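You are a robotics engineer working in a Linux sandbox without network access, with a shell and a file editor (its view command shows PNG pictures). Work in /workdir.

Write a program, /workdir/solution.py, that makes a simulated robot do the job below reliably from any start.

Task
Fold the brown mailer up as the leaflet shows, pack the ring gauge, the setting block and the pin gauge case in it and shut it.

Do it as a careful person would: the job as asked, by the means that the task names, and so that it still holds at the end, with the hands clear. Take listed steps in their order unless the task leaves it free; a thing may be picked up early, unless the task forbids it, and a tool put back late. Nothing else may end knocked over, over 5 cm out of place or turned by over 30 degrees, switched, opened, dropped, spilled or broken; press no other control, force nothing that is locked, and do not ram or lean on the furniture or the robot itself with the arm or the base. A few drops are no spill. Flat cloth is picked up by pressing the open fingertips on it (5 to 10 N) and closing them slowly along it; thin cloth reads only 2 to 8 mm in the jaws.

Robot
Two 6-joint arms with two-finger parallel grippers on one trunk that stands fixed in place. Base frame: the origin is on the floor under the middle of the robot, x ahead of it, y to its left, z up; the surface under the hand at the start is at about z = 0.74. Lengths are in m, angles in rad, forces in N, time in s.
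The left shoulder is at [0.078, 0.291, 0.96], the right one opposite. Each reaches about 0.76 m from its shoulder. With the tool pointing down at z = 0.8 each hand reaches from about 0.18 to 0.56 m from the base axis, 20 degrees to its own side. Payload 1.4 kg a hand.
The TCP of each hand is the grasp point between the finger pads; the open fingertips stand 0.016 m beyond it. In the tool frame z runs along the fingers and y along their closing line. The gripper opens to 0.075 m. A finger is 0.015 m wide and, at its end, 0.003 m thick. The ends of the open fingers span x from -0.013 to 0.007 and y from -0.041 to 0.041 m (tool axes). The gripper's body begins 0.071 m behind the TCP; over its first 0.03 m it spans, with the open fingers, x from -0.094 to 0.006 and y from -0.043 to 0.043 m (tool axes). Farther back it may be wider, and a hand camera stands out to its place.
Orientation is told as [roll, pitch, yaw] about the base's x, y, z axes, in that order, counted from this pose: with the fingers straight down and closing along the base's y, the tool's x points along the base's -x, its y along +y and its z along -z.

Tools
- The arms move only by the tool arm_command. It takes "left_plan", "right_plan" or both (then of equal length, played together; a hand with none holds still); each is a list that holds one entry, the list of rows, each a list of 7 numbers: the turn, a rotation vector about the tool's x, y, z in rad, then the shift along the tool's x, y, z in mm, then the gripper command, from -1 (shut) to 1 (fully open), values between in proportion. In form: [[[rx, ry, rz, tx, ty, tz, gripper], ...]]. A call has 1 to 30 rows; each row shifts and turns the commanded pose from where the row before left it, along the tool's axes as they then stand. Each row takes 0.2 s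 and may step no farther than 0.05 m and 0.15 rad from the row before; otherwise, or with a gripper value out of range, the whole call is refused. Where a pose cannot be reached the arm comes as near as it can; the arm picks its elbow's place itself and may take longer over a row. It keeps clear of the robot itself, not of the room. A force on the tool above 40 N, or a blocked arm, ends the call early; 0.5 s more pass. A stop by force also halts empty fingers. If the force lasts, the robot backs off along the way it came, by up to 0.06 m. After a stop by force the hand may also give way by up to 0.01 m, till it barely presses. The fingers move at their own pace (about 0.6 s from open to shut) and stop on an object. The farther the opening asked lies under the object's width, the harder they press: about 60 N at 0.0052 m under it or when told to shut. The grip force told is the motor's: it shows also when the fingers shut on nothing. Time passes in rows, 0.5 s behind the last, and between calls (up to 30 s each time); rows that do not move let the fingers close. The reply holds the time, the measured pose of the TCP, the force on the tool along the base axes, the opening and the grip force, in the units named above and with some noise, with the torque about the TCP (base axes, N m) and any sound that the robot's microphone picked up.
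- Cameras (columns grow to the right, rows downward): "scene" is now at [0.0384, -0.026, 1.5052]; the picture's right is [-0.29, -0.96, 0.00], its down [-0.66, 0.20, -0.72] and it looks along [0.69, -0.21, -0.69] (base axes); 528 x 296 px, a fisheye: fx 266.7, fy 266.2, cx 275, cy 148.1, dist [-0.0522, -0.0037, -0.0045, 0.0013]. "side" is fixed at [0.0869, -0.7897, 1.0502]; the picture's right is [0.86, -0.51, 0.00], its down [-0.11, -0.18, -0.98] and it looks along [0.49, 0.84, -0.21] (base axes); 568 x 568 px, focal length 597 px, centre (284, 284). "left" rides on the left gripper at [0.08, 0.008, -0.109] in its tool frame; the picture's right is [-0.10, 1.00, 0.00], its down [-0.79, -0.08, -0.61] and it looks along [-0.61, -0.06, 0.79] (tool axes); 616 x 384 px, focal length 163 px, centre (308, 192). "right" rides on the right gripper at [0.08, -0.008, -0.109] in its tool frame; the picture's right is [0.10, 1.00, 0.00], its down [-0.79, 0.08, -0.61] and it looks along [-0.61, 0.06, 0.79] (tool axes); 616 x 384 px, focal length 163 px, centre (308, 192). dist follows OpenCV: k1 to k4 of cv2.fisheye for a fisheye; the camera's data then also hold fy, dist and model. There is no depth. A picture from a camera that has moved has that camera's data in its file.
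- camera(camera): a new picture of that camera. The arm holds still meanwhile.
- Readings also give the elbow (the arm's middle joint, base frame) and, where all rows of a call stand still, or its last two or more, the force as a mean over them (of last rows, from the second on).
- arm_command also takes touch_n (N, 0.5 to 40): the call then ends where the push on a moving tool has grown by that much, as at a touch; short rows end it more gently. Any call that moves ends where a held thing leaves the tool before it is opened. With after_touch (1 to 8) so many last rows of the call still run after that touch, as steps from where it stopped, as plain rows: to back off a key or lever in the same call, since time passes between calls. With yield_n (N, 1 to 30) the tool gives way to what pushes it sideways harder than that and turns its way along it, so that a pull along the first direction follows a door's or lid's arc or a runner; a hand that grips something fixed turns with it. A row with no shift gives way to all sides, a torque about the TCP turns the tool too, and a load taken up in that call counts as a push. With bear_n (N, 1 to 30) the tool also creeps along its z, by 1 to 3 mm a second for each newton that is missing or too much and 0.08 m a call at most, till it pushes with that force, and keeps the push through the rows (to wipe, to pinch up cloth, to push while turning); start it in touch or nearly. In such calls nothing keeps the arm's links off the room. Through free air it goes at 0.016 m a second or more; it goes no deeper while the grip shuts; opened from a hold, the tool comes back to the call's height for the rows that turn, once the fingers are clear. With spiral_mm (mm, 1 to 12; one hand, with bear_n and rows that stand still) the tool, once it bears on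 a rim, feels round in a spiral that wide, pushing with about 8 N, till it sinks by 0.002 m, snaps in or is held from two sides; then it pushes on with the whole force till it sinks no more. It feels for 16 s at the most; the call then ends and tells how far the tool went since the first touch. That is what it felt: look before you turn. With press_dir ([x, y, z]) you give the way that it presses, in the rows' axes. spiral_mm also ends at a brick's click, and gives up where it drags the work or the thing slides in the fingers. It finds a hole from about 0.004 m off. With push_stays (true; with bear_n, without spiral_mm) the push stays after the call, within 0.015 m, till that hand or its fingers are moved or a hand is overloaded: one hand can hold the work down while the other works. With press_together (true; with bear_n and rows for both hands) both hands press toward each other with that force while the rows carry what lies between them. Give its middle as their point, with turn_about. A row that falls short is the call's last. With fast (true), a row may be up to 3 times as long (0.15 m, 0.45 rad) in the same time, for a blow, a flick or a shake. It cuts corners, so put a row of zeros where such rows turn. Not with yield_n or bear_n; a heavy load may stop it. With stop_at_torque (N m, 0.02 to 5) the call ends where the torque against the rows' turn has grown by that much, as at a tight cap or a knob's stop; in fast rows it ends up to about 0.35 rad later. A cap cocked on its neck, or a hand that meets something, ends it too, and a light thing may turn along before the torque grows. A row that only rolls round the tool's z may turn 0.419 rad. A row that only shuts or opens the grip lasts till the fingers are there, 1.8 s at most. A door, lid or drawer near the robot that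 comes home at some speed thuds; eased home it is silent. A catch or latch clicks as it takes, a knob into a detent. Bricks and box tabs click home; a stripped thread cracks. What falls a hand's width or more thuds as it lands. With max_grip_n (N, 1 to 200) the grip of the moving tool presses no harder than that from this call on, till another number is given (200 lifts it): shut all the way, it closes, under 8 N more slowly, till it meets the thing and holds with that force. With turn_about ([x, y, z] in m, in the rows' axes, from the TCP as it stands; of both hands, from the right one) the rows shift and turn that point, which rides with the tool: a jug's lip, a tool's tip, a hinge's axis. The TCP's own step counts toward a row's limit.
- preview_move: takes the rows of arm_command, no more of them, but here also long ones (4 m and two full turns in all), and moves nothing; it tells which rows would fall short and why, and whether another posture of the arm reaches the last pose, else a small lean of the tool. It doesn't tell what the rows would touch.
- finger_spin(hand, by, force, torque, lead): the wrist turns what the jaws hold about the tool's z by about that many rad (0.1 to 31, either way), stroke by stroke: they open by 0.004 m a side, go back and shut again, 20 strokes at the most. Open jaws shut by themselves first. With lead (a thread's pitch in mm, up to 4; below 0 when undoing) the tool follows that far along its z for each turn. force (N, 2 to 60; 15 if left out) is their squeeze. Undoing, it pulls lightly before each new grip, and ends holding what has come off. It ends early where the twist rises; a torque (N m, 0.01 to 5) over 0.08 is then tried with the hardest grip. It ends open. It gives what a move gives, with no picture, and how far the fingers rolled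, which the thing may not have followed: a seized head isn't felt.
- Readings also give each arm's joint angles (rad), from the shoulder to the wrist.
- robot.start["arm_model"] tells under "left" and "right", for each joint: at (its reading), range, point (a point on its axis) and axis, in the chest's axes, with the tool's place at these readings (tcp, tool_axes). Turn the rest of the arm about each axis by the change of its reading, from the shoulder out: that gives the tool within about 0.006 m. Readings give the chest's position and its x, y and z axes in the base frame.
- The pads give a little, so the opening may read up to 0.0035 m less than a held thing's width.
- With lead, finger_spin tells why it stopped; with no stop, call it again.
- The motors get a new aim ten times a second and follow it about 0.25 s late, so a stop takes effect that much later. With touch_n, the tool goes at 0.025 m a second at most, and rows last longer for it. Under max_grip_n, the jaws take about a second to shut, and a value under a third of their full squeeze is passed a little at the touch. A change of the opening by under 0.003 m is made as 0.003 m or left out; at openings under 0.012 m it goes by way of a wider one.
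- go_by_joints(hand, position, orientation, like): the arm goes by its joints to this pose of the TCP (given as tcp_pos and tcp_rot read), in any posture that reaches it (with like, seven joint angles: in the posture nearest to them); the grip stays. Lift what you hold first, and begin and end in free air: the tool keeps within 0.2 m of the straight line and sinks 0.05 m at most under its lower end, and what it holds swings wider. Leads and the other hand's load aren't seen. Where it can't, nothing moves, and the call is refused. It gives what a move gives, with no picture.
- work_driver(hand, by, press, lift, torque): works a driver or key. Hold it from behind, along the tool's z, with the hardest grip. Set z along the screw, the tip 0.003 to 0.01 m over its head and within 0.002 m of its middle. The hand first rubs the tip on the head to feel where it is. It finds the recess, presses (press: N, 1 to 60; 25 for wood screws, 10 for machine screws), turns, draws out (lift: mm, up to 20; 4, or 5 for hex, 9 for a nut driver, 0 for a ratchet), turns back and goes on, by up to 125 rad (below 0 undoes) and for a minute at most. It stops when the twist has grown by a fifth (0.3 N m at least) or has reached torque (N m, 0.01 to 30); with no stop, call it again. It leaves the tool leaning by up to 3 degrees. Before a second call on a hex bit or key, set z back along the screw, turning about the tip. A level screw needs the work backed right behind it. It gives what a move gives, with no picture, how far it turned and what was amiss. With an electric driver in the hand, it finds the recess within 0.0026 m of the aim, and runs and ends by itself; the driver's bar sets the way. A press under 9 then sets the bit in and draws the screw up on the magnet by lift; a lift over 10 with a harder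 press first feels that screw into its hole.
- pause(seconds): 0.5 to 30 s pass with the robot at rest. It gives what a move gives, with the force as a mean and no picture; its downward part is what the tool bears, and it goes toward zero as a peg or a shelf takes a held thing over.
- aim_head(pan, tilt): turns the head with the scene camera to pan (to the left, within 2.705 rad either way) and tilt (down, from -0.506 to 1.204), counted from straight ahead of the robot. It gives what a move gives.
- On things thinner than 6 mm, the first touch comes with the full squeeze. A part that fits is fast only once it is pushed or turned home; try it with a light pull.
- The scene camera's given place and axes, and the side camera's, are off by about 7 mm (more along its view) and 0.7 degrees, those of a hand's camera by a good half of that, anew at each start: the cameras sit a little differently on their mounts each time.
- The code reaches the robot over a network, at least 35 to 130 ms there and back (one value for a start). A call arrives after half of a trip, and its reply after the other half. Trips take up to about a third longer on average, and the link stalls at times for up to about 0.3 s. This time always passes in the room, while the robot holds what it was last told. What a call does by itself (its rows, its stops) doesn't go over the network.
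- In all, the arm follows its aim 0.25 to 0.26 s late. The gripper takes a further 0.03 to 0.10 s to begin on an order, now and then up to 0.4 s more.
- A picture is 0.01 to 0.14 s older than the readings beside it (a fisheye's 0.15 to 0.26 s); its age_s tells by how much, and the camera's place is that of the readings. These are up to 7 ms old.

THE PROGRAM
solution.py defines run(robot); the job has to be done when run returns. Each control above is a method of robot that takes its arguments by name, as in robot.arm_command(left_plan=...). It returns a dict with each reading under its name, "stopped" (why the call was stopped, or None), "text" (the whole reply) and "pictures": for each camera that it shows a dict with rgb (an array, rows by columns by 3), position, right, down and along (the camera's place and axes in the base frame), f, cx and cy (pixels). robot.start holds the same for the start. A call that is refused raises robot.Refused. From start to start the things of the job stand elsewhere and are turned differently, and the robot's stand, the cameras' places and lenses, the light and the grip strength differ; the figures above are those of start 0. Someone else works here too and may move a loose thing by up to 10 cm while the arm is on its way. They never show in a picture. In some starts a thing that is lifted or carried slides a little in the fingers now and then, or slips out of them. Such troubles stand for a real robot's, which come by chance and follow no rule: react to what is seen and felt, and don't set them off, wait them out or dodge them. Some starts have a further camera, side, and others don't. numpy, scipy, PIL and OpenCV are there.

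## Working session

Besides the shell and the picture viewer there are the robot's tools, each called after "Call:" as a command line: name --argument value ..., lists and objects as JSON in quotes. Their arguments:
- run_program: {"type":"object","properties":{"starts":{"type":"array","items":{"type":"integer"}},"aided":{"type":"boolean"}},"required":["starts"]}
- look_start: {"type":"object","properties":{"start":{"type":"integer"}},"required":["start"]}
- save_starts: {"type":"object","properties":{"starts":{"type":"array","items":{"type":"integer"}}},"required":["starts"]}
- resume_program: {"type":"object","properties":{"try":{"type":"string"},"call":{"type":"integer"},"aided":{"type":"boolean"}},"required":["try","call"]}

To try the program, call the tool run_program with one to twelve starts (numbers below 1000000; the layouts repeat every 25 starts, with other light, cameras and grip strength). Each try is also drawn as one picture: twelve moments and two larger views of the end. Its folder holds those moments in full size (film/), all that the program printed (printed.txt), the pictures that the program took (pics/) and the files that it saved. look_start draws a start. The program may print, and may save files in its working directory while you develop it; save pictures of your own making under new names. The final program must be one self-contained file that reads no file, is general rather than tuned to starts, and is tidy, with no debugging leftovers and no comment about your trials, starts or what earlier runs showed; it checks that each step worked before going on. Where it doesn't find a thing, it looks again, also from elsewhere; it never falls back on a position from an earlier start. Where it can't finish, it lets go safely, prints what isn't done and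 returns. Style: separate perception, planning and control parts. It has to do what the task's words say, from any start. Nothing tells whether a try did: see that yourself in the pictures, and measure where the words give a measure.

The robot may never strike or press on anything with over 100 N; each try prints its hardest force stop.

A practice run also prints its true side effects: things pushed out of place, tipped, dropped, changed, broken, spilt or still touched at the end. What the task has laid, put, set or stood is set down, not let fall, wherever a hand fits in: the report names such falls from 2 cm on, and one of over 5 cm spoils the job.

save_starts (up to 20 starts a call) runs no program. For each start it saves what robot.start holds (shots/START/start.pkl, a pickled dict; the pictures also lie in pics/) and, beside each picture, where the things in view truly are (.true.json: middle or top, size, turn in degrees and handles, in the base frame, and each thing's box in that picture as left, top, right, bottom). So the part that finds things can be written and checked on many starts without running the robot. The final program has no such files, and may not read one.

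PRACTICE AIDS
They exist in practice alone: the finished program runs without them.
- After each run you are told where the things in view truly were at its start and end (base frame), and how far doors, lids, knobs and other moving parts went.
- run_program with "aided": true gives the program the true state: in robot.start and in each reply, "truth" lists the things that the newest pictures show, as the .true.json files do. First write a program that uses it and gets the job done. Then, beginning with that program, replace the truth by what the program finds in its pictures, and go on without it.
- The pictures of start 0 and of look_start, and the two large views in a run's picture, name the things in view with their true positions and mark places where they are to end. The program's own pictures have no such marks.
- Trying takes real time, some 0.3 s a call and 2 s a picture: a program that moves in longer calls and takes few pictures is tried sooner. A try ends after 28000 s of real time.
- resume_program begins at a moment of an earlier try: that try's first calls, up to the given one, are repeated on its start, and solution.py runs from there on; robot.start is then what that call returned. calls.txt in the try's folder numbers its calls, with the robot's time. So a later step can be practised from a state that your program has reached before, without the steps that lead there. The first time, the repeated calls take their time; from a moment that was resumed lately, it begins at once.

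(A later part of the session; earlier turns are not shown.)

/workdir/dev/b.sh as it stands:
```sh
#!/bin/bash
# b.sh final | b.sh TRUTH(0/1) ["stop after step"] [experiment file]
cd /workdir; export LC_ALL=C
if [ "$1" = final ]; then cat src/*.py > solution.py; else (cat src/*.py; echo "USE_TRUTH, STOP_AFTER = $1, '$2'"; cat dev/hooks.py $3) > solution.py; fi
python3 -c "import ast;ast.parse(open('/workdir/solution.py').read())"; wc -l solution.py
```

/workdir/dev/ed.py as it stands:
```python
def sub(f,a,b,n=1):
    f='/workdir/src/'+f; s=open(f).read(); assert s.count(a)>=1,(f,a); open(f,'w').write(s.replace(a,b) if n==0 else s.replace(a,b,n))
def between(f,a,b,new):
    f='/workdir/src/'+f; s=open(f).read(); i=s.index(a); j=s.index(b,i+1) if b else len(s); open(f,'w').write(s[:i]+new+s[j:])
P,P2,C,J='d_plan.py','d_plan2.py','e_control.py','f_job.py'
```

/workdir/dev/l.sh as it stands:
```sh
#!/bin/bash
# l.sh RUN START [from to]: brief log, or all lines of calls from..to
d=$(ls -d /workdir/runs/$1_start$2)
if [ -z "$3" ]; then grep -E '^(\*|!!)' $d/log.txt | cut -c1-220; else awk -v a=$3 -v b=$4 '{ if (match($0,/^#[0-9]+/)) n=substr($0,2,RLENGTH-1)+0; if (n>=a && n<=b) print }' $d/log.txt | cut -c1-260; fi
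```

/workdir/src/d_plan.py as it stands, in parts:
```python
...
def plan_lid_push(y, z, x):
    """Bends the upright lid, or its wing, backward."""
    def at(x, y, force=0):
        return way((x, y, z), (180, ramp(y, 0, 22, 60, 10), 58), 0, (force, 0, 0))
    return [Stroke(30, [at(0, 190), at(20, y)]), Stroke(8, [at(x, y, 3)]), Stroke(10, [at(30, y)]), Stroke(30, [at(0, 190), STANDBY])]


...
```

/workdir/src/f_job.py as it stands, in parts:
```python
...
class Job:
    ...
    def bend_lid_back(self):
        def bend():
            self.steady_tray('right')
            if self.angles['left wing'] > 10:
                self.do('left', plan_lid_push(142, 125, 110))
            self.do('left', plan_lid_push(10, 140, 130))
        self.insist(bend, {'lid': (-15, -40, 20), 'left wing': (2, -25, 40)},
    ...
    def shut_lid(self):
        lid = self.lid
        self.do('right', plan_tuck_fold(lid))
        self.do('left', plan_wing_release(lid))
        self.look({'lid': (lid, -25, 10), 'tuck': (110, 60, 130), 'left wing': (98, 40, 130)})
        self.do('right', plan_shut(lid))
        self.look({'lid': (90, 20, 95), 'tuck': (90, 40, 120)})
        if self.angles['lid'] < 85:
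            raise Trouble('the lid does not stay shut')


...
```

```bash
cd /workdir; dev/l.sh 094 2 330 450 | cut -c1-175
```

```text
#330 | l3 (128 375 14) e(0 1 1) F(-3 0 2) w58
#331 | l1 (126 375 7) e(-1 0 -1) F(1 1 1) w58
#332 | l9 (126 375 19) e(-10 0 -11) F(-2 -1 -2) w28   >> setting=(525 370 1 -170 2)
#333 | l27 (0 -4 110) e(-6 4 -7) F(-3 4 -2) w28   >> setting=(385 4 95 176 2)
#334 | l2 (0 -4 95) e(-6 4 -7) F(0 0 -1) w28   >> setting=(385 4 80 176 2)
#335 | l3 (5 -7 66) e(-7 5 -8) F(0 1 0) w28   >> setting=(388 1 50 176 2)
#336 | l4 (7 -9 35) e(-8 5 -8) F(0 1 -1) w28   >> setting=(389 0 20 176 2)
#337 | l2 (7 -9 23) e(-8 6 -8) F(1 0 0) w28   >> setting=(389 0 8 176 2)
#338 | l2 (7 -9 18) e(-10 8 -7) F(-1 0 4) w28   >> setting=(387 1 4 176 2)
#339 | l7 (-2 -2 12) e(-2 1 -1) F(1 -2 0) w34   >> setting=(389 1 3 176 0)
#340 | l11 (-2 -2 117) e(0 1 0) F(0 0 -2) w34   >> setting=(388 2 3 175 0)
#342 | l7 (0 200 120) e(-1 1 1) F(4 -1 0) w60
* PRINT setting block [ 1. -1.  3.]
* == pack the ring gauge (resume at 342; 341 s real)
#343 | l7 (-37 339 265) e(-1 1 1) F(-2 -1 -2) w0 | r7 (1 -350 265) e(0 -4 0) F(-1 0 -2) w0
* locate ring gauge (715 374 0) err (-4 -3 -76)
#345 | l15 (284 386 60) e(0 0 1) F(-7 -1 2) w75
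#347 | l4 (312 391 34) e(-1 -1 3) F(-8 -1 2) w75
#348 | l3 (323 392 13) e(0 0 3) F(-10 -1 2) w75
#349 | l1 (322 392 6) e(3 1 6) F(2 1 1) w75
#350 | l9 (322 392 18) e(0 0 -4) F(8 0 -2) w50   >> ring=(716 377 0 -105 1)
#351 | l9 (221 378 44) e(-12 -1 -14) F(4 1 -3) w50 a(0 3 0)   >> ring=(604 366 19 -98 4)
#352 | l2 (221 378 29) e(-9 0 -10) F(0 0 0) w50   >> ring=(606 366 10 -98 3)
#353 | l2 (228 378 22) e(-10 -1 -11) F(-4 0 -1) w50   >> ring=(613 366 2 -98 3)
#354 | l2 (228 378 17) e(-9 0 -7) F(1 0 3) w50   >> ring=(615 366 1 -98 3)
#355 | l8 (220 378 11) e(1 2 -1) F(4 0 0) w75   >> ring=(617 367 0 -98 0)
#356 | l11 (220 378 116) e(0 1 0) F(3 0 -2) w75
#357 | l10 (-37 339 265) e(-2 1 5) F(-3 0 -3) w0 | r10 (1 -350 265) e(0 -4 0) F(0 0 0) w0
* locate ring gauge (612 364 0) err (-6 -3 -83)
#359 | l1 (-37 339 265) e(-1 1 5) F(-1 0 -2) w0 | r1 (1 -350 265) e(0 -4 -1) F(-1 0 0) w0
* locate ring gauge (612 362 0) err (-5 -5 -83)
#361 | l12 (191 368 64) e(-1 -1 0) F(-2 -1 1) w75
#363 | l4 (206 376 36) e(1 0 2) F(-6 -1 1) w75
#364 | l3 (212 376 12) e(-1 1 2) F(-4 -1 0) w75
#365 | l1 (212 375 5) e(0 0 2) F(-5 -1 2) w75
#366 | l9 (212 375 17) e(-5 0 -6) F(0 -1 -3) w51   >> ring=(609 365 2 -98 2)
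#367 | l27 (0 47 110) e(-4 3 -5) F(-3 4 -3) w51   >> ring=(383 54 98 -101 7)
#368 | l2 (0 47 95) e(-4 3 -5) F(1 0 0) w51   >> ring=(383 54 82 -101 7)
#369 | l4 (3 44 63) e(-5 3 -5) F(0 0 -1) w51   >> ring=(385 51 51 -101 8)
#370 | l4 (5 44 32) e(-5 4 -5) F(1 -1 0) w51   >> ring=(386 51 20 -101 7)
#371 | l2 (5 43 19) e(-6 4 -6) F(-1 1 -1) w51   >> ring=(386 51 6 -101 7)
#372 | l2 (5 43 14) e(-6 4 -1) F(2 -2 7) w51
#373 | l5 (0 47 14) e(-2 1 0) F(2 -1 -1) w58   >> setting=(389 -2 3 177 0) ring=(386 51 3 -101 0)
#374 | l11 (0 47 119) e(-1 1 2) F(0 0 -3) w58   >> ring=(386 52 3 -102 0)
#376 | l6 (0 200 120) e(-1 1 1) F(2 -2 0) w61
* PRINT ring gauge [-2. 47.  3.]
* == pack the pin gauge case (resume at 376; 382 s real)
#377 | l7 (-37 339 265) e(0 0 3) F(-3 -1 -3) w0 | r7 (1 -350 265) e(0 -5 0) F(0 0 -1) w0
* locate pin gauge case (512 -370 75) err (-1 1 -1)
#379 | r16 (142 -379 64) e(-2 -1 -3) F(-1 -1 2) w70
#381 | r4 (148 -369 36) e(-4 -1 -4) F(-2 1 1) w70
#382 | r3 (152 -363 16) e(-3 -1 -2) F(-2 0 1) w70
#383 | r1 (152 -362 9) e(-3 -2 -2) F(0 -2 1) w70
#384 | r9 (152 -362 21) e(-6 0 -7) F(0 0 -3) w39   >> pin=(513 -370 9 -105 1)
#385 | r27 (0 -50 110) e(-3 -4 -4) F(-3 -4 -1) w39   >> pin=(379 -46 101 176 7)
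#386 | r2 (0 -50 95) e(-4 -5 -6) F(0 0 0) w39   >> pin=(378 -47 84 176 7)
#387 | r4 (3 -46 64) e(-5 -6 -6) F(0 -1 1) w39   >> pin=(381 -44 53 176 7)
#388 | r4 (5 -45 33) e(-6 -5 -6) F(1 -1 1) w39   >> pin=(382 -43 22 176 7)
#389 | r2 (6 -45 20) e(-5 -5 -6) F(0 0 1) w39   >> pin=(383 -42 9 176 7)
#390 | r2 (6 -45 15) e(-6 -6 -4) F(0 2 7) w39   >> pin=(382 -44 6 176 7)
#391 | r6 (0 -51 12) e(1 -1 -1) F(3 2 -1) w46   >> setting=(390 2 3 175 0) pin=(383 -44 3 176 0)
#392 | r11 (0 -51 117) e(-1 -2 -1) F(0 -1 -1) w46   >> pin=(382 -46 3 178 0)
#394 | r5 (0 -200 120) e(-1 -5 -1) F(1 2 0) w60
* PRINT pin gauge case [ 25. -53.   3.]
* == fold the wings in (resume at 394; 406 s real)
#395 | l13 (0 240 120) e(3 0 1) F(-4 0 0) w70 | r13 (0 -240 120) e(-1 -3 -2) F(-4 1 0) w70
* look #398 2s box (388 5 -3) err(0 0 0) Lid=-19/-20? T=-3/-0?
#399 | r10 (101 -130 244) e(-2 -2 -3) F(-6 0 -2) w60
#400 | r7 (101 -58 222) e(-2 -2 -6) F(-1 0 1) w60
#401 | r13 (89 -58 222) e(-3 -3 -6) F(2 0 9) w2   >> Lid=-11 T=12 box=(390 5 -2) setting=(391 1 3 176 0) ring=(387 51 3 -101 0) pin=(384 -47 3 179 0)
#402 | l11 (107 136 102) e(-1 -1 1) F(-7 -2 1) w24   >> B=90
#403 | l3 (87 136 107) e(0 -1 1) F(6 2 -2) w24   >> Lw=5
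#404 | l29 (69 60 112) e(-2 3 3) F(-6 2 1) w6 | r29 (89 -58 222) e(-1 -5 -7) F(3 0 8) w2   >> F=90 B=91 Li=88 Lw=172 Lid=-14 T=15 box=(391 4 -3) setting=(391 0 3 175 0) ring=(
#405 | l5 (69 60 112) e(-1 4 -2) F(-2 3 13) w6   >> T=16 setting=(392 0 3 175 0)
#406 | r6 (89 -58 222) e(1 -3 -5) F(0 0 0) w30   >> T=4 setting=(391 0 3 175 0)
#407 | r11 (86 -190 224) e(-2 -3 -4) F(2 1 0) w60   >> T=3
#408 | r13 (107 -136 102) e(-3 -1 -1) F(-2 1 1) w24   >> Lid=-15 box=(391 3 -2)
#409 | r3 (87 -136 107) e(-1 -1 -6) F(4 -2 -2) w24   >> Rw=9
#410 | l29 (69 60 112) e(-1 4 -2) F(-1 3 14) w6 | r29 (69 -60 112) e(1 -8 -2) F(-4 -4 2) w6   >> Rt=93 Lid=-16 Rw=172 setting=(392 -1 3 176 0) ring=(387 49 3 -101 0) pin=(384 
#411 | r1 (69 -60 112) e(1 -8 -2) F(-4 -3 1) w6
#412 | r24 (23 -159 123) e(-3 -3 -4) F(3 0 -1) w50   >> Rw=102
#413 | r9 (0 -240 120) e(-2 -2 -2) F(3 -1 0) w70   >> box=(391 2 -2)
* look #416 2s box (391 2 -2) err(0 3 0) Lid=-14/-16 Lw=172/172 Rw=104/102
* == shut the lid (resume at 416; 475 s real)
#417 | r15 (132 0 240) e(1 -2 -1) F(-2 -1 1) w10
#418 | r25 (74 0 195) e(2 -3 -3) F(-1 -1 5) w56   >> Lt=91 Lid=-15 T=114
#419 | l5 (69 60 112) e(-3 4 3) F(3 5 0) w6   >> box=(392 1 -1) setting=(392 -2 3 177 0) ring=(387 47 3 -100 0) pin=(385 -51 3 180 0)
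#420 | l24 (23 159 123) e(0 1 1) F(3 1 -2) w50   >> Lw=104 Lid=-14 box=(391 1 -1) setting=(392 -3 3 177 0)
#421 | l9 (0 240 120) e(-2 1 1) F(4 2 0) w70
* look #424 2s box (391 1 -1) err(-1 0 0) Lid=-16/-14 T=114/114 Lw=100/104
#425 | r26 (-9 0 137) e(1 -2 8) F(1 -1 5) w47   >> Lw=103 Lid=32
#426 | r8 (-9 0 137) e(-3 -2 4) F(1 0 2) w43   >> Lid=37
#427 | r21 (-28 0 96) e(-5 -2 -4) F(-2 -1 4) w39   >> Lid=73 T=110 box=(396 4 -1) setting=(397 0 3 177 0) ring=(392 50 3 -100 0) pin=(390 -49 3 -180 0)
#428 | r3 (-32 0 94) e(-5 -4 -7) F(-2 -1 2) w55   >> Ri=87 T=102 box=(398 4 -1) setting=(398 0 3 177 0) ring=(393 50 3 -99 0) pin=(392 -49 3 -180 0)
#429 | r14 (-50 0 70) e(-5 -9 -6) F(-5 -3 13) w75   >> F=89 Lid=92 T=88 box=(397 3 -1) setting=(397 0 3 177 0) ring=(392 50 3 -99 0) pin=(391 -49 3 -180 0)
#430 | r12 (-32 0 117) e(-2 -2 -1) F(-1 1 -1) w75   >> box=(398 4 -1) setting=(398 0 3 177 0) ring=(393 51 3 -99 0) pin=(392 -48 3 -180 0)
#431 | r11 (0 -240 120) e(-2 -3 -5) F(0 0 1) w70
* look #434 2s box (398 4 -1) err(-3 2 1) Lid=85/92 T=118/88
* PRINT DONE
* end 434 F=89 B=91 Lfe=90 Lo=90 Lt=91 Li=88 Rfe=90 Rbe=90 Ro=90 Rt=93 Ri=87 Lbe=90 Lw=103 Lid=92 T=88 Rw=102
```

View /workdir/runs/094_start2/film.png

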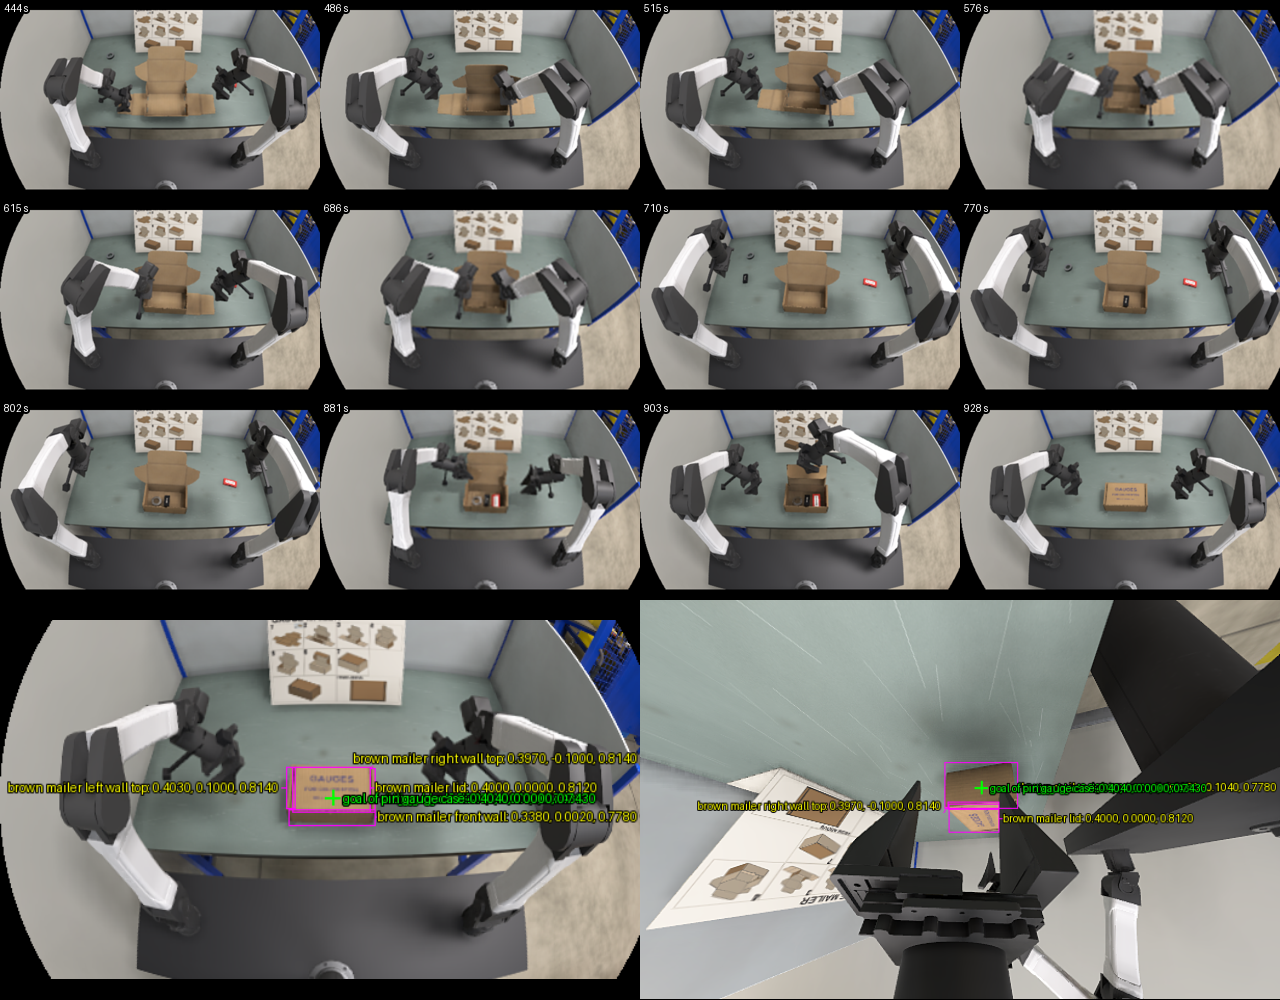

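```bash
cd /workdir; PYTHONPATH=dev python3 - <<'EOF'
from ed import *
sub(J, "if self.angles['lid'] < 85:", "if self.angles['lid'] < 78:")
sub(J, "plan_lid_push(10, 140, 130)", "plan_lid_push(10, 140, 122)")
EOF
dev/b.sh 0
```

```text
1918 solution.py
```

Call:
run_program --starts '[0,1,5,18]' --aided true

```text
start 0: the program ran to its end; ended at 735 s after 362 calls; force stops 0; side effects: none; picture: runs/095_start0/film.png
truly, at the start (base frame, m): brown mailer middle [0.406, -0.03, 0.741], turned -68.0 degrees; ring gauge middle [0.526, 0.323, 0.748], turned -11.0 degrees; brown mailer inside top [0.409, -0.029, 0.743], turned -68.0 degrees; setting block middle [0.338, 0.319, 0.748], turned -43.0 degrees; pin gauge case middle [0.623, -0.304, 0.748], turned 59.0 degrees; brown mailer front wall middle [0.315, -0.067, 0.741], turned to 0.0 degrees (shut 90.0, open 0.0); brown mailer right front ear middle [0.364, -0.185, 0.741], turned to -0.0 degrees (shut 90.0, open 0.0); brown mailer left inner wall middle [0.323, 0.172, 0.741], turned to 0.0 degrees (shut 90.0, open 0.0); brown mailer left wall top middle [0.338, 0.136, 0.741], turned to 0.0 degrees (shut 90.0, open 0.0); brown mailer right outer wall middle [0.459, -0.16, 0.741], turned to -0.0 degrees (shut 90.0, open 0.0); brown mailer left front ear middle [0.268, 0.051, 0.741], turned to -0.0 degrees (shut 90.0, open 0.0); brown mailer left outer wall middle [0.353, 0.099, 0.741], turned to 0.0 degrees (shut 90.0, open 0.0); brown mailer right wall top middle [0.474, -0.197, 0.741], turned to 0.0 degrees (shut 90.0, open 0.0); brown mailer back wall middle [0.496, 0.007, 0.741], turned to -0.0 degrees (shut 90.0, open 0.0); brown mailer left back ear middle [0.447, 0.124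, 0.741], turned to 0.0 degrees (shut 90.0, open 0.0); brown mailer right inner wall middle [0.488, -0.233, 0.741], turned to 0.0 degrees (shut 90.0, open 0.0)
truly, at the end (base frame, m): brown mailer middle [0.391, 0.014, 0.741], turned -87.0 degrees; ring gauge middle [0.565, 0.332, 0.748], turned -9.0 degrees; brown mailer inside top [0.395, 0.014, 0.743], turned -87.0 degrees; setting block middle [0.357, 0.392, 0.748], turned 18.0 degrees; pin gauge case middle [0.623, -0.304, 0.748], turned 59.0 degrees; brown mailer left inner wall middle [0.382, 0.176, 0.801], turned to 64.9 degrees (shut 90.0, open 0.0); brown mailer left wall top middle [0.381, 0.189, 0.766], turned to 33.1 degrees (shut 90.0, open 0.0); brown mailer right inner wall middle [0.403, -0.205, 0.742], turned to 0.4 degrees (shut 90.0, open 0.0); brown mailer right wall top middle [0.401, -0.166, 0.742], turned to -0.3 degrees (shut 90.0, open 0.0); brown mailer left outer wall middle [0.383, 0.152, 0.752], turned to 17.2 degrees (shut 90.0, open 0.0); brown mailer left lid wing middle [0.496, 0.139, 0.862], turned to -2.1 degrees (shut 90.0, open 0.0); brown mailer left front ear middle [0.345, 0.111, 0.781], turned to 91.0 degrees (shut 90.0, open 0.0); brown mailer left back ear middle [0.428, 0.116, 0.782], turned to 90.5 degrees (shut 90.0, open 0.0); brown mailer right outer wall middle [0.398, -0.126, 0.742], turned to 0.0 degrees (shut 90.0, open 0.0); brown mailer right lid wing middle [0.508, -0.099, 0.863], turned to -0.2 degrees (shut 90.0, open 0.0); brown mailer right front ear middle [0.356, -0.088, 0.781], turned to 89.8 degrees (shut 90.0, open 0.0)
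truly, parts that move: brown mailer front wall turns from 90 (shut) to 0 (open) degrees: 0 at the start, 0 to 143.8 on the way, 79.6 at the end; brown mailer right front ear turns from 90 (shut) to 0 (open) degrees: -0 at the start, -13.5 to 172 on the way, 89.8 at the end; brown mailer left inner wall turns from 90 (shut) to 0 (open) degrees: 0 at the start, 0 to 121.7 on the way, 64.9 at the end; brown mailer left wall top turns from 90 (shut) to 0 (open) degrees: 0 at the start, -0.7 to 65.8 on the way, 33.1 at the end; brown mailer right outer wall turns from 90 (shut) to 0 (open) degrees: -0 at the start, -0.5 to 2.4 on the way, 0 at the end; brown mailer left front ear turns from 90 (shut) to 0 (open) degrees: -0 at the start, -13.5 to 172 on the way, 91 at the end; brown mailer left outer wall turns from 90 (shut) to 0 (open) degrees: 0 at the start, 0 to 90.7 on the way, 17.2 at the end; brown mailer right wall top turns from 90 (shut) to 0 (open) degrees: 0 at the start, -0.8 to 3.7 on the way, -0.3 at the end
Could not lock the left side wall: 3 tries did not do it, left outer at 15, left ridge at 8, left inner at 88

start 1: the program ran to its end; ended at 540 s after 276 calls; force stops 1, the hardest at 40 N; side effects: none; picture: runs/095_start1/film.png
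truly, at the start (base frame, m): brown mailer middle [0.306, 0.0, 0.741], turned -108.0 degrees; ring gauge middle [0.392, 0.327, 0.748], turned -48.0 degrees; brown mailer inside top [0.309, -0.001, 0.743], turned -108.0 degrees; setting block middle [0.501, 0.241, 0.748], turned -22.0 degrees; pin gauge case middle [0.315, -0.308, 0.748], turned 179.0 degrees; brown mailer right outer wall middle [0.262, -0.132, 0.741], turned to -0.0 degrees (shut 90.0, open 0.0); brown mailer right back ear middle [0.357, -0.151, 0.741], turned to 0.0 degrees (shut 90.0, open 0.0); brown mailer right wall top middle [0.249, -0.17, 0.741], turned to 0.0 degrees (shut 90.0, open 0.0); brown mailer right inner wall middle [0.237, -0.208, 0.741], turned to 0.0 degrees (shut 90.0, open 0.0); brown mailer left inner wall middle [0.374, 0.208, 0.741], turned to 0.0 degrees (shut 90.0, open 0.0); brown mailer left wall top middle [0.362, 0.171, 0.741], turned to 0.0 degrees (shut 90.0, open 0.0); brown mailer back wall middle [0.399, -0.03, 0.741], turned to -0.0 degrees (shut 90.0, open 0.0); brown mailer left outer wall middle [0.35, 0.133, 0.741], turned to 0.0 degrees (shut 90.0, open 0.0); brown mailer right front ear middle [0.174, -0.09, 0.741], turned to -0.0 degrees (shut 90.0, open 0.0); brown mailer left front ear middle [0.254, 0.152, 0.741], turned to -0.0 degrees (shut 90.0, open 0.0); brown mailer right lid wing middle [0.453, -0.174, 0.741], turned to 0.0 degrees (shut 90.0, open 0.0)
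truly, at the end (base frame, m): brown mailer middle [0.375, 0.015, 0.741], turned -88.0 degrees; ring gauge middle [0.377, 0.368, 0.748], turned -36.0 degrees; brown mailer inside top [0.379, 0.015, 0.743], turned -88.0 degrees; setting block middle [0.489, 0.391, 0.748], turned 12.0 degrees; pin gauge case middle [0.349, -0.409, 0.748], turned 158.0 degrees; brown mailer right inner wall middle [0.383, -0.204, 0.742], turned to 0.6 degrees (shut 90.0, open 0.0); brown mailer left inner wall middle [0.367, 0.234, 0.742], turned to 0.6 degrees (shut 90.0, open 0.0); brown mailer left lid wing middle [0.44, 0.135, 0.875], turned to 19.5 degrees (shut 90.0, open 0.0); brown mailer left wall top middle [0.369, 0.194, 0.742], turned to -0.7 degrees (shut 90.0, open 0.0); brown mailer right wall top middle [0.381, -0.165, 0.742], turned to -0.7 degrees (shut 90.0, open 0.0); brown mailer right lid wing middle [0.458, -0.102, 0.873], turned to -0.4 degrees (shut 90.0, open 0.0); brown mailer left outer wall middle [0.37, 0.154, 0.742], turned to 0.1 degrees (shut 90.0, open 0.0); brown mailer right outer wall middle [0.38, -0.125, 0.742], turned to 0.1 degrees (shut 90.0, open 0.0); brown mailer left front ear middle [0.331, 0.112, 0.781], turned to 91.2 degrees (shut 90.0, open 0.0); brown mailer left back ear middle [0.41, 0.116, 0.78], turned to 89.3 degrees (shut 90.0, open 0.0); brown mailer right front ear middle [0.338, -0.087, 0.781], turned to 89.1 degrees (shut 90.0, open 0.0)
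truly, parts that move: brown mailer right outer wall turns from 90 (shut) to 0 (open) degrees: -0 at the start, -0.6 to 2.4 on the way, 0.1 at the end; brown mailer right back ear turns from 90 (shut) to 0 (open) degrees: 0 at the start, -27.2 to 172 on the way, 89.1 at the end; brown mailer right wall top turns from 90 (shut) to 0 (open) degrees: 0 at the start, -0.9 to 5.9 on the way, -0.7 at the end; brown mailer right inner wall turns from 90 (shut) to 0 (open) degrees: 0 at the start, 0 to 4.8 on the way, 0.6 at the end; brown mailer left inner wall turns from 90 (shut) to 0 (open) degrees: 0 at the start, 0 to 0.9 on the way, 0.6 at the end; brown mailer left wall top turns from 90 (shut) to 0 (open) degrees: 0 at the start, -0.8 to 0.3 on the way, -0.7 at the end; brown mailer back wall turns from 90 (shut) to 0 (open) degrees: -0 at the start, -0 to 148.3 on the way, 83 at the end; brown mailer left outer wall turns from 90 (shut) to 0 (open) degrees: 0 at the start, 0 to 0.5 on the way, 0.1 at the end
Could not stand the end walls upright: too much went wrong; at last a move fell short: stopped in row 8 (right hand): the force on the tool passed its limit at 40 N (the readings are from after the stop); the commanded pose is now the measured one

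start 5: the program ran to its end; ended at 642 s after 305 calls; force stops 0; side effects: none; picture: runs/095_start5/film.png
truly, at the start (base frame, m): brown mailer middle [0.328, -0.159, 0.741], turned -73.0 degrees; ring gauge middle [0.256, 0.138, 0.748], turned -80.0 degrees; brown mailer inside top [0.331, -0.158, 0.743], turned -73.0 degrees; setting block middle [0.552, 0.188, 0.748], turned -123.0 degrees; pin gauge case middle [0.271, -0.491, 0.748], turned 21.0 degrees; brown mailer left inner wall middle [0.265, 0.051, 0.741], turned to 0.0 degrees (shut 90.0, open 0.0); brown mailer left wall top middle [0.276, 0.014, 0.741], turned to 0.0 degrees (shut 90.0, open 0.0); brown mailer left outer wall middle [0.288, -0.025, 0.741], turned to -0.0 degrees (shut 90.0, open 0.0); brown mailer left front ear middle [0.199, -0.064, 0.741], turned to -0.0 degrees (shut 90.0, open 0.0); brown mailer left back ear middle [0.384, -0.009, 0.741], turned to 0.0 degrees (shut 90.0, open 0.0); brown mailer right front ear middle [0.271, -0.309, 0.741], turned to -0.0 degrees (shut 90.0, open 0.0); brown mailer right outer wall middle [0.367, -0.293, 0.741], turned to 0.0 degrees (shut 90.0, open 0.0); brown mailer front wall middle [0.234, -0.187, 0.741], turned to 0.0 degrees (shut 90.0, open 0.0); brown mailer right wall top middle [0.379, -0.331, 0.741], turned to 0.0 degrees (shut 90.0, open 0.0); brown mailer right inner wall middle [0.39, -0.369, 0.741], turned to 0.0 degrees (shut 90.0, open 0.0); brown mailer right back ear middle [0.457, -0.254, 0.741], turned to 0.0 degrees (shut 90.0, open 0.0)
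truly, at the end (base frame, m): brown mailer middle [0.375, -0.079, 0.741], turned -87.0 degrees; ring gauge middle [0.331, 0.295, 0.748], turned -21.0 degrees; brown mailer inside top [0.379, -0.078, 0.743], turned -87.0 degrees; setting block middle [0.569, 0.257, 0.748], turned 175.0 degrees; pin gauge case middle [0.271, -0.491, 0.748], turned 21.0 degrees; brown mailer left wall top middle [0.366, 0.071, 0.801], turned to 39.5 degrees (shut 90.0, open 0.0); brown mailer right inner wall middle [0.387, -0.297, 0.742], turned to 0.4 degrees (shut 90.0, open 0.0); brown mailer right wall top middle [0.385, -0.258, 0.742], turned to -0.2 degrees (shut 90.0, open 0.0); brown mailer left inner wall middle [0.368, 0.039, 0.819], turned to 66.2 degrees (shut 90.0, open 0.0); brown mailer right outer wall middle [0.382, -0.218, 0.742], turned to 0.0 degrees (shut 90.0, open 0.0); brown mailer right lid wing middle [0.49, -0.192, 0.864], turned to -0.3 degrees (shut 90.0, open 0.0); brown mailer left outer wall middle [0.368, 0.048, 0.77], turned to 49.9 degrees (shut 90.0, open 0.0); brown mailer right front ear middle [0.339, -0.181, 0.781], turned to 89.1 degrees (shut 90.0, open 0.0); brown mailer left lid wing middle [0.477, 0.047, 0.863], turned to -1.1 degrees (shut 90.0, open 0.0); brown mailer right back ear middle [0.422, -0.177, 0.782], turned to 89.1 degrees (shut 90.0, open 0.0); brown mailer left back ear middle [0.411, 0.024, 0.782], turned to 89.5 degrees (shut 90.0, open 0.0)
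truly, parts that move: brown mailer left inner wall turns from 90 (shut) to 0 (open) degrees: 0 at the start, 0 to 115.7 on the way, 66.2 at the end; brown mailer left wall top turns from 90 (shut) to 0 (open) degrees: 0 at the start, -0.8 to 69.6 on the way, 39.5 at the end; brown mailer left outer wall turns from 90 (shut) to 0 (open) degrees: -0 at the start, -0 to 90.4 on the way, 49.9 at the end; brown mailer left front ear turns from 90 (shut) to 0 (open) degrees: -0 at the start, -12.7 to 172 on the way, 85.9 at the end; brown mailer left back ear turns from 90 (shut) to 0 (open) degrees: 0 at the start, -29.5 to 172 on the way, 89.5 at the end; brown mailer right front ear turns from 90 (shut) to 0 (open) degrees: -0 at the start, -12.7 to 172 on the way, 89.1 at the end; brown mailer right outer wall turns from 90 (shut) to 0 (open) degrees: 0 at the start, -0.6 to 2.2 on the way, 0 at the end; brown mailer front wall turns from 90 (shut) to 0 (open) degrees: 0 at the start, 0 to 143.4 on the way, 79 at the end
Could not lock the left side wall: too much went wrong; at last a move fell short: stopped in row 2 (left hand): the arm was blocked; the commanded pose is now the measured one

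start 18: the program ran to its end; ended at 221 s after 128 calls; force stops 0; side effects: none; picture: runs/095_start18/film.png
truly, at the start (base frame, m): brown mailer middle [0.253, 0.026, 0.741], turned -96.0 degrees; ring gauge middle [0.449, 0.208, 0.748], turned -2.0 degrees; brown mailer inside top [0.257, 0.026, 0.743], turned -96.0 degrees; setting block middle [0.383, 0.268, 0.748], turned 110.0 degrees; pin gauge case middle [0.441, -0.376, 0.748], turned 38.0 degrees; brown mailer right back ear middle [0.336, -0.111, 0.741], turned to 0.0 degrees (shut 90.0, open 0.0); brown mailer left back ear middle [0.363, 0.143, 0.741], turned to 0.0 degrees (shut 90.0, open 0.0); brown mailer right outer wall middle [0.239, -0.113, 0.741], turned to -0.0 degrees (shut 90.0, open 0.0); brown mailer right wall top middle [0.234, -0.153, 0.741], turned to 0.0 degrees (shut 90.0, open 0.0); brown mailer left wall top middle [0.272, 0.205, 0.741], turned to 0.0 degrees (shut 90.0, open 0.0); brown mailer left outer wall middle [0.268, 0.165, 0.741], turned to 0.0 degrees (shut 90.0, open 0.0); brown mailer right inner wall middle [0.23, -0.192, 0.741], turned to 0.0 degrees (shut 90.0, open 0.0); brown mailer left inner wall middle [0.276, 0.244, 0.741], turned to 0.0 degrees (shut 90.0, open 0.0); brown mailer left lid wing middle [0.459, 0.124, 0.741], turned to 0.0 degrees (shut 90.0, open 0.0); brown mailer right lid wing middle [0.434, -0.113, 0.741], turned to 0.0 degrees (shut 90.0, open 0.0); brown mailer back wall middle [0.351, 0.016, 0.741], turned to -0.0 degrees (shut 90.0, open 0.0)
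truly, at the end (base frame, m): brown mailer middle [0.249, -0.006, 0.742], turned -94.0 degrees; ring gauge middle [0.512, 0.355, 0.748], turned 6.0 degrees; brown mailer inside top [0.253, -0.006, 0.743], turned -94.0 degrees; setting block middle [0.401, 0.38, 0.748], turned -166.0 degrees; pin gauge case middle [0.441, -0.376, 0.748], turned 38.0 degrees; brown mailer left inner wall middle [0.263, 0.213, 0.742], turned to -0.0 degrees (shut 90.0, open 0.0); brown mailer right inner wall middle [0.235, -0.225, 0.742], turned to -0.0 degrees (shut 90.0, open 0.0); brown mailer left wall top middle [0.26, 0.174, 0.742], turned to 0.4 degrees (shut 90.0, open 0.0); brown mailer right wall top middle [0.237, -0.185, 0.742], turned to 0.2 degrees (shut 90.0, open 0.0); brown mailer left outer wall middle [0.258, 0.134, 0.742], turned to 0.1 degrees (shut 90.0, open 0.0); brown mailer right outer wall middle [0.24, -0.146, 0.742], turned to 0.0 degrees (shut 90.0, open 0.0); brown mailer left back ear middle [0.347, 0.116, 0.761], turned to 0.1 degrees (shut 90.0, open 0.0); brown mailer right back ear middle [0.331, -0.139, 0.761], turned to 0.0 degrees (shut 90.0, open 0.0); brown mailer left front ear middle [0.16, 0.128, 0.742], turned to 0.0 degrees (shut 90.0, open 0.0); brown mailer right front ear middle [0.144, -0.127, 0.742], turned to 0.0 degrees (shut 90.0, open 0.0); brown mailer left lid wing middle [0.42, 0.1, 0.826], turned to 27.6 degrees (shut 90.0, open 0.0)
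truly, parts that move: brown mailer right back ear turns from 90 (shut) to 0 (open) degrees: 0 at the start, 0 to 0 on the way, 0 at the end; brown mailer left back ear turns from 90 (shut) to 0 (open) degrees: 0 at the start, 0 to 0.1 on the way, 0.1 at the end; brown mailer right outer wall turns from 90 (shut) to 0 (open) degrees: -0 at the start, -0 to 0.1 on the way, 0 at the end; brown mailer right wall top turns from 90 (shut) to 0 (open) degrees: 0 at the start, 0 to 0.2 on the way, 0.2 at the end; brown mailer left wall top turns from 90 (shut) to 0 (open) degrees: 0 at the start, 0 to 0.4 on the way, 0.4 at the end; brown mailer left outer wall turns from 90 (shut) to 0 (open) degrees: 0 at the start, 0 to 0.1 on the way, 0.1 at the end; brown mailer right inner wall turns from 90 (shut) to 0 (open) degrees: 0 at the start, 0 to 0 on the way, -0 at the end; brown mailer left inner wall turns from 90 (shut) to 0 (open) degrees: 0 at the start, 0 to 0 on the way, -0 at the end
Could not raise the back wall: too much went wrong; at last a move fell short: out of reach
```

```bash
cd /workdir; for s in 0 1 5 18; do echo "--- $s"; dev/l.sh 095 $s | grep -vE "look #[0-9]+ [0-9]+s box \([-0-9 ]+\) err\([-0-9 ]+\)$" | cut -c1-170; done
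```

```text
--- 0
* == find the mailer (resume at 0; 0 s real)
* blank (398 -35 21) bench (246 736 -578 526) places (335 0 0) (375 0 0) offsets (1 -2 3 -3 -1 -2) (-1 0 1 2 0 0)
* == clear the gauges out of the way (resume at 42; 52 s real)
* locate pin gauge case (608 -311 59) err (-1 2 1)
* locate ring gauge (524 312 0) err (-1 -3 12)
* locate setting block (338 314 139) err (1 -1 3)
* locate setting block (360 386 19) err (3 -2 2)
* locate ring gauge (561 322 0) err (-3 -2 10)
* == raise the back wall (resume at 78; 92 s real)
* look #107 2s box (335 -1 2) err(4 1 0) Lw=21/23
* look #122 3s box (338 -1 1) err(4 0 -1) B=33/33 Lid=-1/2? Lw=26/28?
* look #136 2s box (338 -1 1) err(4 0 -1) B=54/59? Lid=0/1?
* == raise the front wall (resume at 136; 215 s real)
* look #151 2s box (372 -1 2) err(0 2 -1) B=49/53?
* look #165 2s box (377 -2 3) err(2 0 0) F=41/39
* look #179 2s box (378 -2 3) err(3 2 -1) F=76/79?
* == crease the back wall (resume at 179; 287 s real)
* look #192 2s box (376 -2 3) err(4 0 0) B=85/84? Lid=1/1? Lbe=0/-12 Rbe=0/-12
* == fold the left ears in (resume at 192; 327 s real)
* look #202 2s box (376 -2 3) err(2 1 0) B=58/44? Lbe=91/91
* look #213 2s box (376 -1 3) err(2 0 0) F=63/65? Lfe=102/91
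* == fold the right ears in (resume at 213; 387 s real)
* look #216 1s box (376 -1 3) err(3 0 0) Lfe=102/91
* look #228 2s box (376 -1 3) err(3 0 0) B=59/46? Lfe=102/91 Rbe=89/91
* look #239 2s box (377 -2 3) err(3 1 0) F=65/68? Lfe=102/91 Rfe=92/92
* == stand the end walls upright (resume at 239; 456 s real)
* look #258 2s box (377 -2 3) err(3 -1 0) F=77/80 B=92/92 Lfe=102/91?
* == bend the lid out of the way (resume at 258; 502 s real)
* look #269 2s box (378 -2 3) err(3 -2 0) Lid=-19/-21? Lfe=102/91? Lw=2/3
* == lock the left side wall (resume at 269; 541 s real)
* look #277 2s box (378 -2 3) err(3 -1 0) Lfe=102/91? Lt=10/25 Li=20/5
* look #303 2s box (379 -2 3) err(4 -4 0) Lfe=102/88? Lo=49/51? Lt=24/38 Li=88/73
* look #329 2s box (380 -2 3) err(3 -3 0) Lfe=102/91? Lo=17/18? Lt=6/33 Li=88/64
* look #355 2s box (380 -1 3) err(3 -4 0) Lfe=102/91? Lo=15/16? Lt=8/33 Li=88/65
* PRINT Could not lock the left side wall: 3 tries did not do it, left outer at 15, left ridge at 8, left inner at 88
* end 362 F=80 B=77 Lfe=91 Lbe=90 Lo=17 Lt=33 Li=65 Rfe=90 Ro=0 Rt=-0 Ri=0 Lw=-2 Rbe=90 Lid=-20 T=-0 Rw=-0
--- 1
* == find the mailer (resume at 0; 0 s real)
* blank (313 -5 -19) bench (208 640 -559 562) places (305 0 0) (375 0 0) offsets (1 -2 2 -5 0 0) (-2 -1 1 -1 -2 -8)
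* == clear the gauges out of the way (resume at 42; 54 s real)
* locate pin gauge case (317 -313 0) err (2 1 2)
* locate ring gauge (408 322 0) err (1 2 49)
* locate setting block (512 231 158) err (-2 0 1)
* locate setting block (504 380 11) err (-1 -1 0)
* locate ring gauge (391 359 0) err (-2 -2 37)
* locate pin gauge case (336 -408 15) err (1 0 1)
* locate pin gauge case (349 -414 159) err (2 1 2)
* == raise the back wall (resume at 97; 114 s real)
* look #120 2s box (304 3 -1) err(2 0 0) Lw=20/22
* look #135 3s box (306 2 -3) err(2 1 1) B=34/34 Lid=1/2? Lw=29/27?
* look #149 2s box (301 4 -1) err(0 2 0) B=50/58? Lid=-1/1? Lw=29/20 Rw=0/-10
* == raise the front wall (resume at 149; 227 s real)
* look #152 1s box (302 5 -1) err(-1 1 0) B=50/58? Lw=29/20 Rw=0/-10
* look #156 1s box (322 3 -1) err(3 -1 1) B=50/58? Lw=29/20 Rw=0/-10?
* look #158 1s box (350 1 -1) err(3 0 1) B=50/58? Lw=29/20 Rw=0/-10?
* look #160 1s box (372 0 0) err(0 0 0) B=50/58? Lw=29/20 Rw=0/-10?
* look #163 1s box (372 0 0) err(3 1 0) B=50/58? Lw=29/20 Rw=0/-10
* look #166 2s box (372 0 0) err(3 1 0) B=50/58? Lw=29/20 Rw=0/-10
* look #180 2s box (380 -1 0) err(-1 2 0) F=43/40 Lw=29/20? Rw=0/-10?
* look #183 2s box (379 -1 0) err(0 1 0) Lw=29/20 Rw=0/-10?
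* look #194 2s box (380 -1 0) err(1 3 0) F=74/79 Lw=29/20? Rw=0/-10?
* == crease the back wall (resume at 194; 305 s real)
* look #207 2s box (377 0 1) err(1 2 0) B=83/83? Lid=1/1? Lbe=0/-12 Lw=29/19 Rbe=0/-12 Rw=0/-10
* == fold the left ears in (resume at 207; 345 s real)
* look #217 2s box (377 0 1) err(1 3 0) B=56/55? Lbe=92/90 Lw=29/19 Rw=0/-10?
* look #228 2s box (377 0 1) err(1 2 0) F=61/63? Lfe=94/92 Lw=29/19 Rw=0/-10?
* == fold the right ears in (resume at 228; 405 s real)
* look #231 1s box (377 0 1) err(1 2 0) Lw=29/19 Rw=0/-10
* look #243 2s box (377 0 1) err(1 0 0) B=58/48? Lw=29/19? Rbe=91/90 Rw=0/-10
* look #254 2s box (379 -1 1) err(2 1 1) F=62/64? Lw=29/19? Rfe=93/93 Rw=0/-10
* == stand the end walls upright (resume at 254; 472 s real)
!! #267 ['stopped in row 8 (right hand): the force on the tool passed its limit at 40 N (the readings are from after the stop); the commanded pose is ']
* PRINT Could not stand the end walls upright: too much went wrong; at last a move fell short: stopped in row 8 (right hand): the force on the tool passed its limit at 40
* end 276 B=83 Lfe=91 Lo=0 Lt=-1 Li=1 Rfe=89 Rbe=89 Ro=0 Rt=-1 Ri=1 Rw=-0 Lid=-0 Lbe=89 F=80 Lw=20 T=0
--- 5
* == find the mailer (resume at 0; 0 s real)
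* blank (336 -163 16) bench (208 648 -570 430) places (313 -70 0) (375 -70 0) offsets (0 -1 2 -4 -2 -1) (-1 0 0 -2 1 4)
* == clear the gauges out of the way (resume at 42; 53 s real)
* locate pin gauge case (274 -492 20) err (3 2 0)
* locate ring gauge (270 134 0) err (0 -1 81)
* locate setting block (564 180 55) err (-4 1 -1)
* locate setting block (582 250 -6) err (-4 2 0)
* locate ring gauge (345 289 0) err (-4 -2 22)
* == raise the back wall (resume at 78; 96 s real)
* look #105 2s box (312 -67 0) err(1 -2 1) Lw=18/19
* look #120 3s box (314 -67 -1) err(0 -2 1) B=31/33 Lid=1/2? Lw=22/26?
* look #134 2s box (311 -66 0) err(-2 2 0) B=54/58? Lid=-1/1?
* == raise the front wall (resume at 134; 219 s real)
* look #151 2s box (374 -71 0) err(1 1 1) B=49/58?
* look #165 2s box (381 -75 1) err(-1 1 1) F=43/40
* look #179 2s box (382 -74 1) err(0 1 0) F=78/79?
* == crease the back wall (resume at 179; 295 s real)
* look #192 2s box (380 -73 1) err(2 1 1) B=86/85? Lid=1/1? Lbe=0/-13 Rbe=0/-13
* == fold the left ears in (resume at 192; 335 s real)
* look #202 2s box (381 -73 1) err(2 1 1) B=59/46? Lbe=92/91 Rbe=0/-8
* look #213 2s box (381 -73 1) err(2 1 1) F=61/65? Lfe=93/92 Rbe=0/-9
* == fold the right ears in (resume at 213; 394 s real)
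* look #216 1s box (381 -72 1) err(2 -2 1) Rbe=0/-9
* look #228 2s box (381 -72 1) err(4 0 1) B=60/47? Rbe=90/91
* look #239 2s box (381 -73 1) err(4 1 1) F=63/67? Rfe=89/91
* == stand the end walls upright (resume at 239; 464 s real)
* look #258 2s box (382 -73 1) err(1 -1 1) F=80/82 B=91/92
* == bend the lid out of the way (resume at 258; 512 s real)
* look #269 2s box (385 -72 0) err(0 0 1) Lid=-19/-21? Lw=1/3
* == lock the left side wall (resume at 269; 551 s real)
* look #277 2s box (385 -72 0) err(0 0 1) Lt=10/30 Li=26/5
!! #296 ['stopped in row 2 (left hand): the arm was blocked; the commanded pose is now the measured one']
* PRINT Could not lock the left side wall: too much went wrong; at last a move fell short: stopped in row 2 (left hand): the arm was blocked; the commanded pose is now th
* end 305 F=79 Lfe=86 Lbe=90 Lo=50 Lt=40 Li=66 Rfe=89 Rbe=89 Ro=0 Rt=-0 Ri=0 B=78 Lid=-20 Rw=-0 Lw=-1 T=0
--- 18
* == find the mailer (resume at 0; 0 s real)
* blank (240 29 -5) bench (208 572 -577 578) places (237 0 0) (375 0 0) offsets (-1 -1 2 3 1 4) (0 -2 2 -1 -2 0)
* == clear the gauges out of the way (resume at 42; 54 s real)
* locate pin gauge case (434 -369 41) err (-2 0 2)
* locate ring gauge (429 212 0) err (-3 -3 1)
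* locate setting block (365 274 111) err (0 0 0)
* locate setting block (381 385 17) err (0 -1 2)
* locate ring gauge (488 357 0) err (-4 -6 -7)
* == raise the back wall (resume at 78; 98 s real)
* look #99 2s box (235 -2 -1) err(-1 0 0) Lw=28/27
* look #114 4s box (237 -3 -3) err(2 1 1) B=34/34 Lid=0/2? Lw=33/30?
!! #119 ["right hand out of reach, approached as far as the arm can: row 2 (row 2: the arm would meet the robot's body; short by 0.005 m and 0.017 rad"]
* PRINT Could not raise the back wall: too much went wrong; at last a move fell short: out of reach
* end 128 B=34 Lbe=0 Lo=0 Lt=0 Li=-0 Lw=28 Rbe=0 Ro=0 Rt=0 Ri=-0 Rw=0 Lfe=0 F=0 Lid=0 T=0 Rfe=0
```

```bash
cd /workdir; dev/l.sh 095 0 277 303 | cut -c1-170; echo; dev/l.sh 095 5 277 297| cut -c1-170; echo; dev/l.sh 095 1 262 268| cut -c1-170; dev/l.sh 095 18 115 120
```

```text
#278 | l15 (-2 268 18) e(4 1 -1) F(-3 -3 1) w0
#279 | l3 (-2 230 16) e(1 0 -1) F(3 2 -1) w0
#280 | l26 (-2 113 102) e(0 1 -3) F(-2 2 0) w75   >> Lo=84 Lt=44 Li=12 Lw=2
#281 | l12 (-2 85 50) e(0 5 -4) F(-1 2 3) w66   >> B=91 Lfe=94 Lbe=102 Lo=91 Lt=53 Li=75 Rfe=90 Rbe=90
#282 | l17 (6 100 18) e(-5 4 8) F(-3 1 14) w8   >> F=81 Lfe=90 Lbe=90 Lo=90 Lt=58 Li=122
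#283 | l4 (12 104 21) e(-1 -6 2) F(-1 -2 1) w30   >> Lt=46 Li=117
#284 | l7 (38 110 28) e(-1 -9 -2) F(1 -2 -1) w36   >> Lt=45 Li=118 Lw=-2
#285 | l8 (38 110 17) e(1 -8 2) F(-1 0 16) w36   >> Lt=46
#286 | l13 (38 110 17) e(1 -2 1) F(-1 2 17) w16   >> Lt=61 box=(379 -2 3)
#287 | l2 (38 110 17) e(1 -2 1) F(-2 2 19) w16
#288 | l2 (38 110 17) e(1 -2 0) F(-2 2 20) w13   >> Lt=62
#289 | l2 (38 110 17) e(0 -3 0) F(-2 2 22) w13
#290 | l2 (38 110 17) e(0 -3 0) F(-2 3 24) w13   >> Lt=63 Li=117
#291 | l2 (38 110 17) e(-1 -2 -3) F(-2 2 26) w13   >> Li=116
#292 | l2 (38 110 17) e(-2 0 -5) F(-1 2 27) w13   >> Lt=64
#293 | l2 (38 110 17) e(-4 1 -6) F(-2 1 29) w13   >> Li=115
#294 | l2 (38 110 17) e(-4 2 -6) F(-2 1 30) w13   >> Lt=65
#295 | l2 (38 110 17) e(-5 1 -6) F(0 2 32) w13
#296 | l2 (38 110 17) e(-5 1 -7) F(-1 2 34) w13   >> Li=114
#297 | l2 (38 110 17) e(-5 2 -7) F(-2 2 35) w13   >> Lt=66
#298 | l12 (38 110 30) e(-2 -5 -3) F(-1 0 -1) w40   >> Lt=58 Li=107
#299 | l11 (-20 98 105) e(3 0 0) F(2 0 -2) w40   >> F=82 Lfe=88 Lo=51 Lt=38 Li=73
#300 | l16 (0 240 120) e(3 0 -2) F(-1 -1 1) w71
* look #303 2s box (379 -2 3) err(4 -4 0) Lfe=102/88? Lo=49/51? Lt=24/38 Li=88/73

#278 | l15 (-2 268 18) e(0 2 -2) F(-3 -2 2) w0
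#279 | l3 (-2 230 16) e(-3 1 -2) F(2 2 -1) w0
#280 | l26 (-2 113 102) e(-1 1 -3) F(-3 4 0) w75   >> Lo=80 Lt=55 Li=11 Rt=0
#281 | l12 (-2 85 50) e(0 5 -3) F(0 0 2) w66   >> F=82 Lbe=92 Lo=90 Lt=59 Li=74 B=91
#282 | l17 (6 100 18) e(-6 1 2) F(-2 -1 7) w8   >> Lfe=90 Lbe=90 Lt=64 Li=116 Rbe=89 box=(385 -73 0)
#283 | l4 (12 104 21) e(-4 -3 -2) F(-4 2 1) w30   >> Lt=59 Li=112 box=(385 -72 0)
#284 | l7 (38 110 28) e(-3 -7 -1) F(1 -3 0) w36   >> Lt=56 Li=113 Lw=-1
#285 | l8 (38 110 17) e(-2 -7 4) F(-2 0 18) w37   >> Lfe=89 Lt=63 Li=105
#286 | l13 (38 110 17) e(-1 -3 4) F(-3 1 20) w21   >> Lfe=90 Lt=68 Li=112 box=(386 -73 0)
#287 | l2 (38 110 17) e(-1 -2 4) F(-2 2 22) w21
#288 | l2 (38 110 17) e(-2 -2 4) F(-1 2 24) w21
#289 | l2 (38 110 17) e(-2 -2 3) F(-3 3 26) w21
#290 | l2 (38 110 17) e(-4 0 -1) F(-2 3 28) w21
#291 | l2 (38 110 17) e(-5 1 -2) F(-2 2 27) w21   >> Lt=69 Li=111
#292 | l2 (38 110 17) e(-5 1 -2) F(-1 2 30) w21
#293 | l2 (38 110 17) e(-6 2 -2) F(-1 2 32) w21
#294 | l2 (38 110 17) e(-6 2 -3) F(-2 2 33) w20   >> Lt=70 Li=110
#295 | l2 (38 110 17) e(-7 1 -3) F(-2 3 37) w20
#296 | l2 (38 110 17) e(1 -7 5) F(0 3 6) w16   >> Lt=68 Li=112 box=(388 -72 0)
!! #296 ['stopped in row 2 (left hand): the arm was blocked; the commanded pose is now the measured one']
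* PRINT Could not lock the left side wall: too much went wrong; at last a move fell short: stopped in row 2 (left hand): the arm was blocked; the commanded pose is now th

#262 | r9 (0 -240 120) e(0 1 -2) F(-3 1 1) w71
#263 | r18 (-5 -98 80) e(1 1 1) F(-3 -1 1) w40   >> box=(380 -2 1)
#264 | r5 (9 -98 26) e(-4 -2 -3) F(-1 0 2) w40
#265 | r4 (9 -98 26) e(-4 -2 -4) F(-1 0 1) w12
#266 | r7 (9 -98 26) e(-4 -3 -5) F(-2 0 2) w3   >> Rfe=92 Rbe=92
#267 | r8 (9 -98 10) e(-8 -5 -2) F(0 0 0) w3   >> Rfe=89 Rbe=89 F=81
!! #267 ['stopped in row 8 (right hand): the force on the tool passed its limit at 40 N (the readings are from after the stop); the commanded pose is ']
* PRINT Could not stand the end walls upright: too much went wrong; at last a move fell short: stopped in row 8 (right hand): the force on the tool passed its limit at 40
#115 | r10 (-2 10 56) e(0 0 1) F(0 -2 -3) w0   >> Lid=0
#116 | r11 (0 -240 120) e(-3 -1 0) F(-2 2 -2) w70
* look #117 1s box (237 -3 -3) err(3 1 1)
#118 | r9 (-10 -187 12) e(-4 0 -2) F(0 0 3) w64
#119 | r7 (-10 -187 7) e(-9 -2 0) F(0 -1 1) w64
!! #119 ["right hand out of reach, approached as far as the arm can: row 2 (row 2: the arm would meet the robot's body; short by 0.005 m and 0.017 rad"]
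* PRINT Could not raise the back wall: too much went wrong; at last a move fell short: out of reach
```

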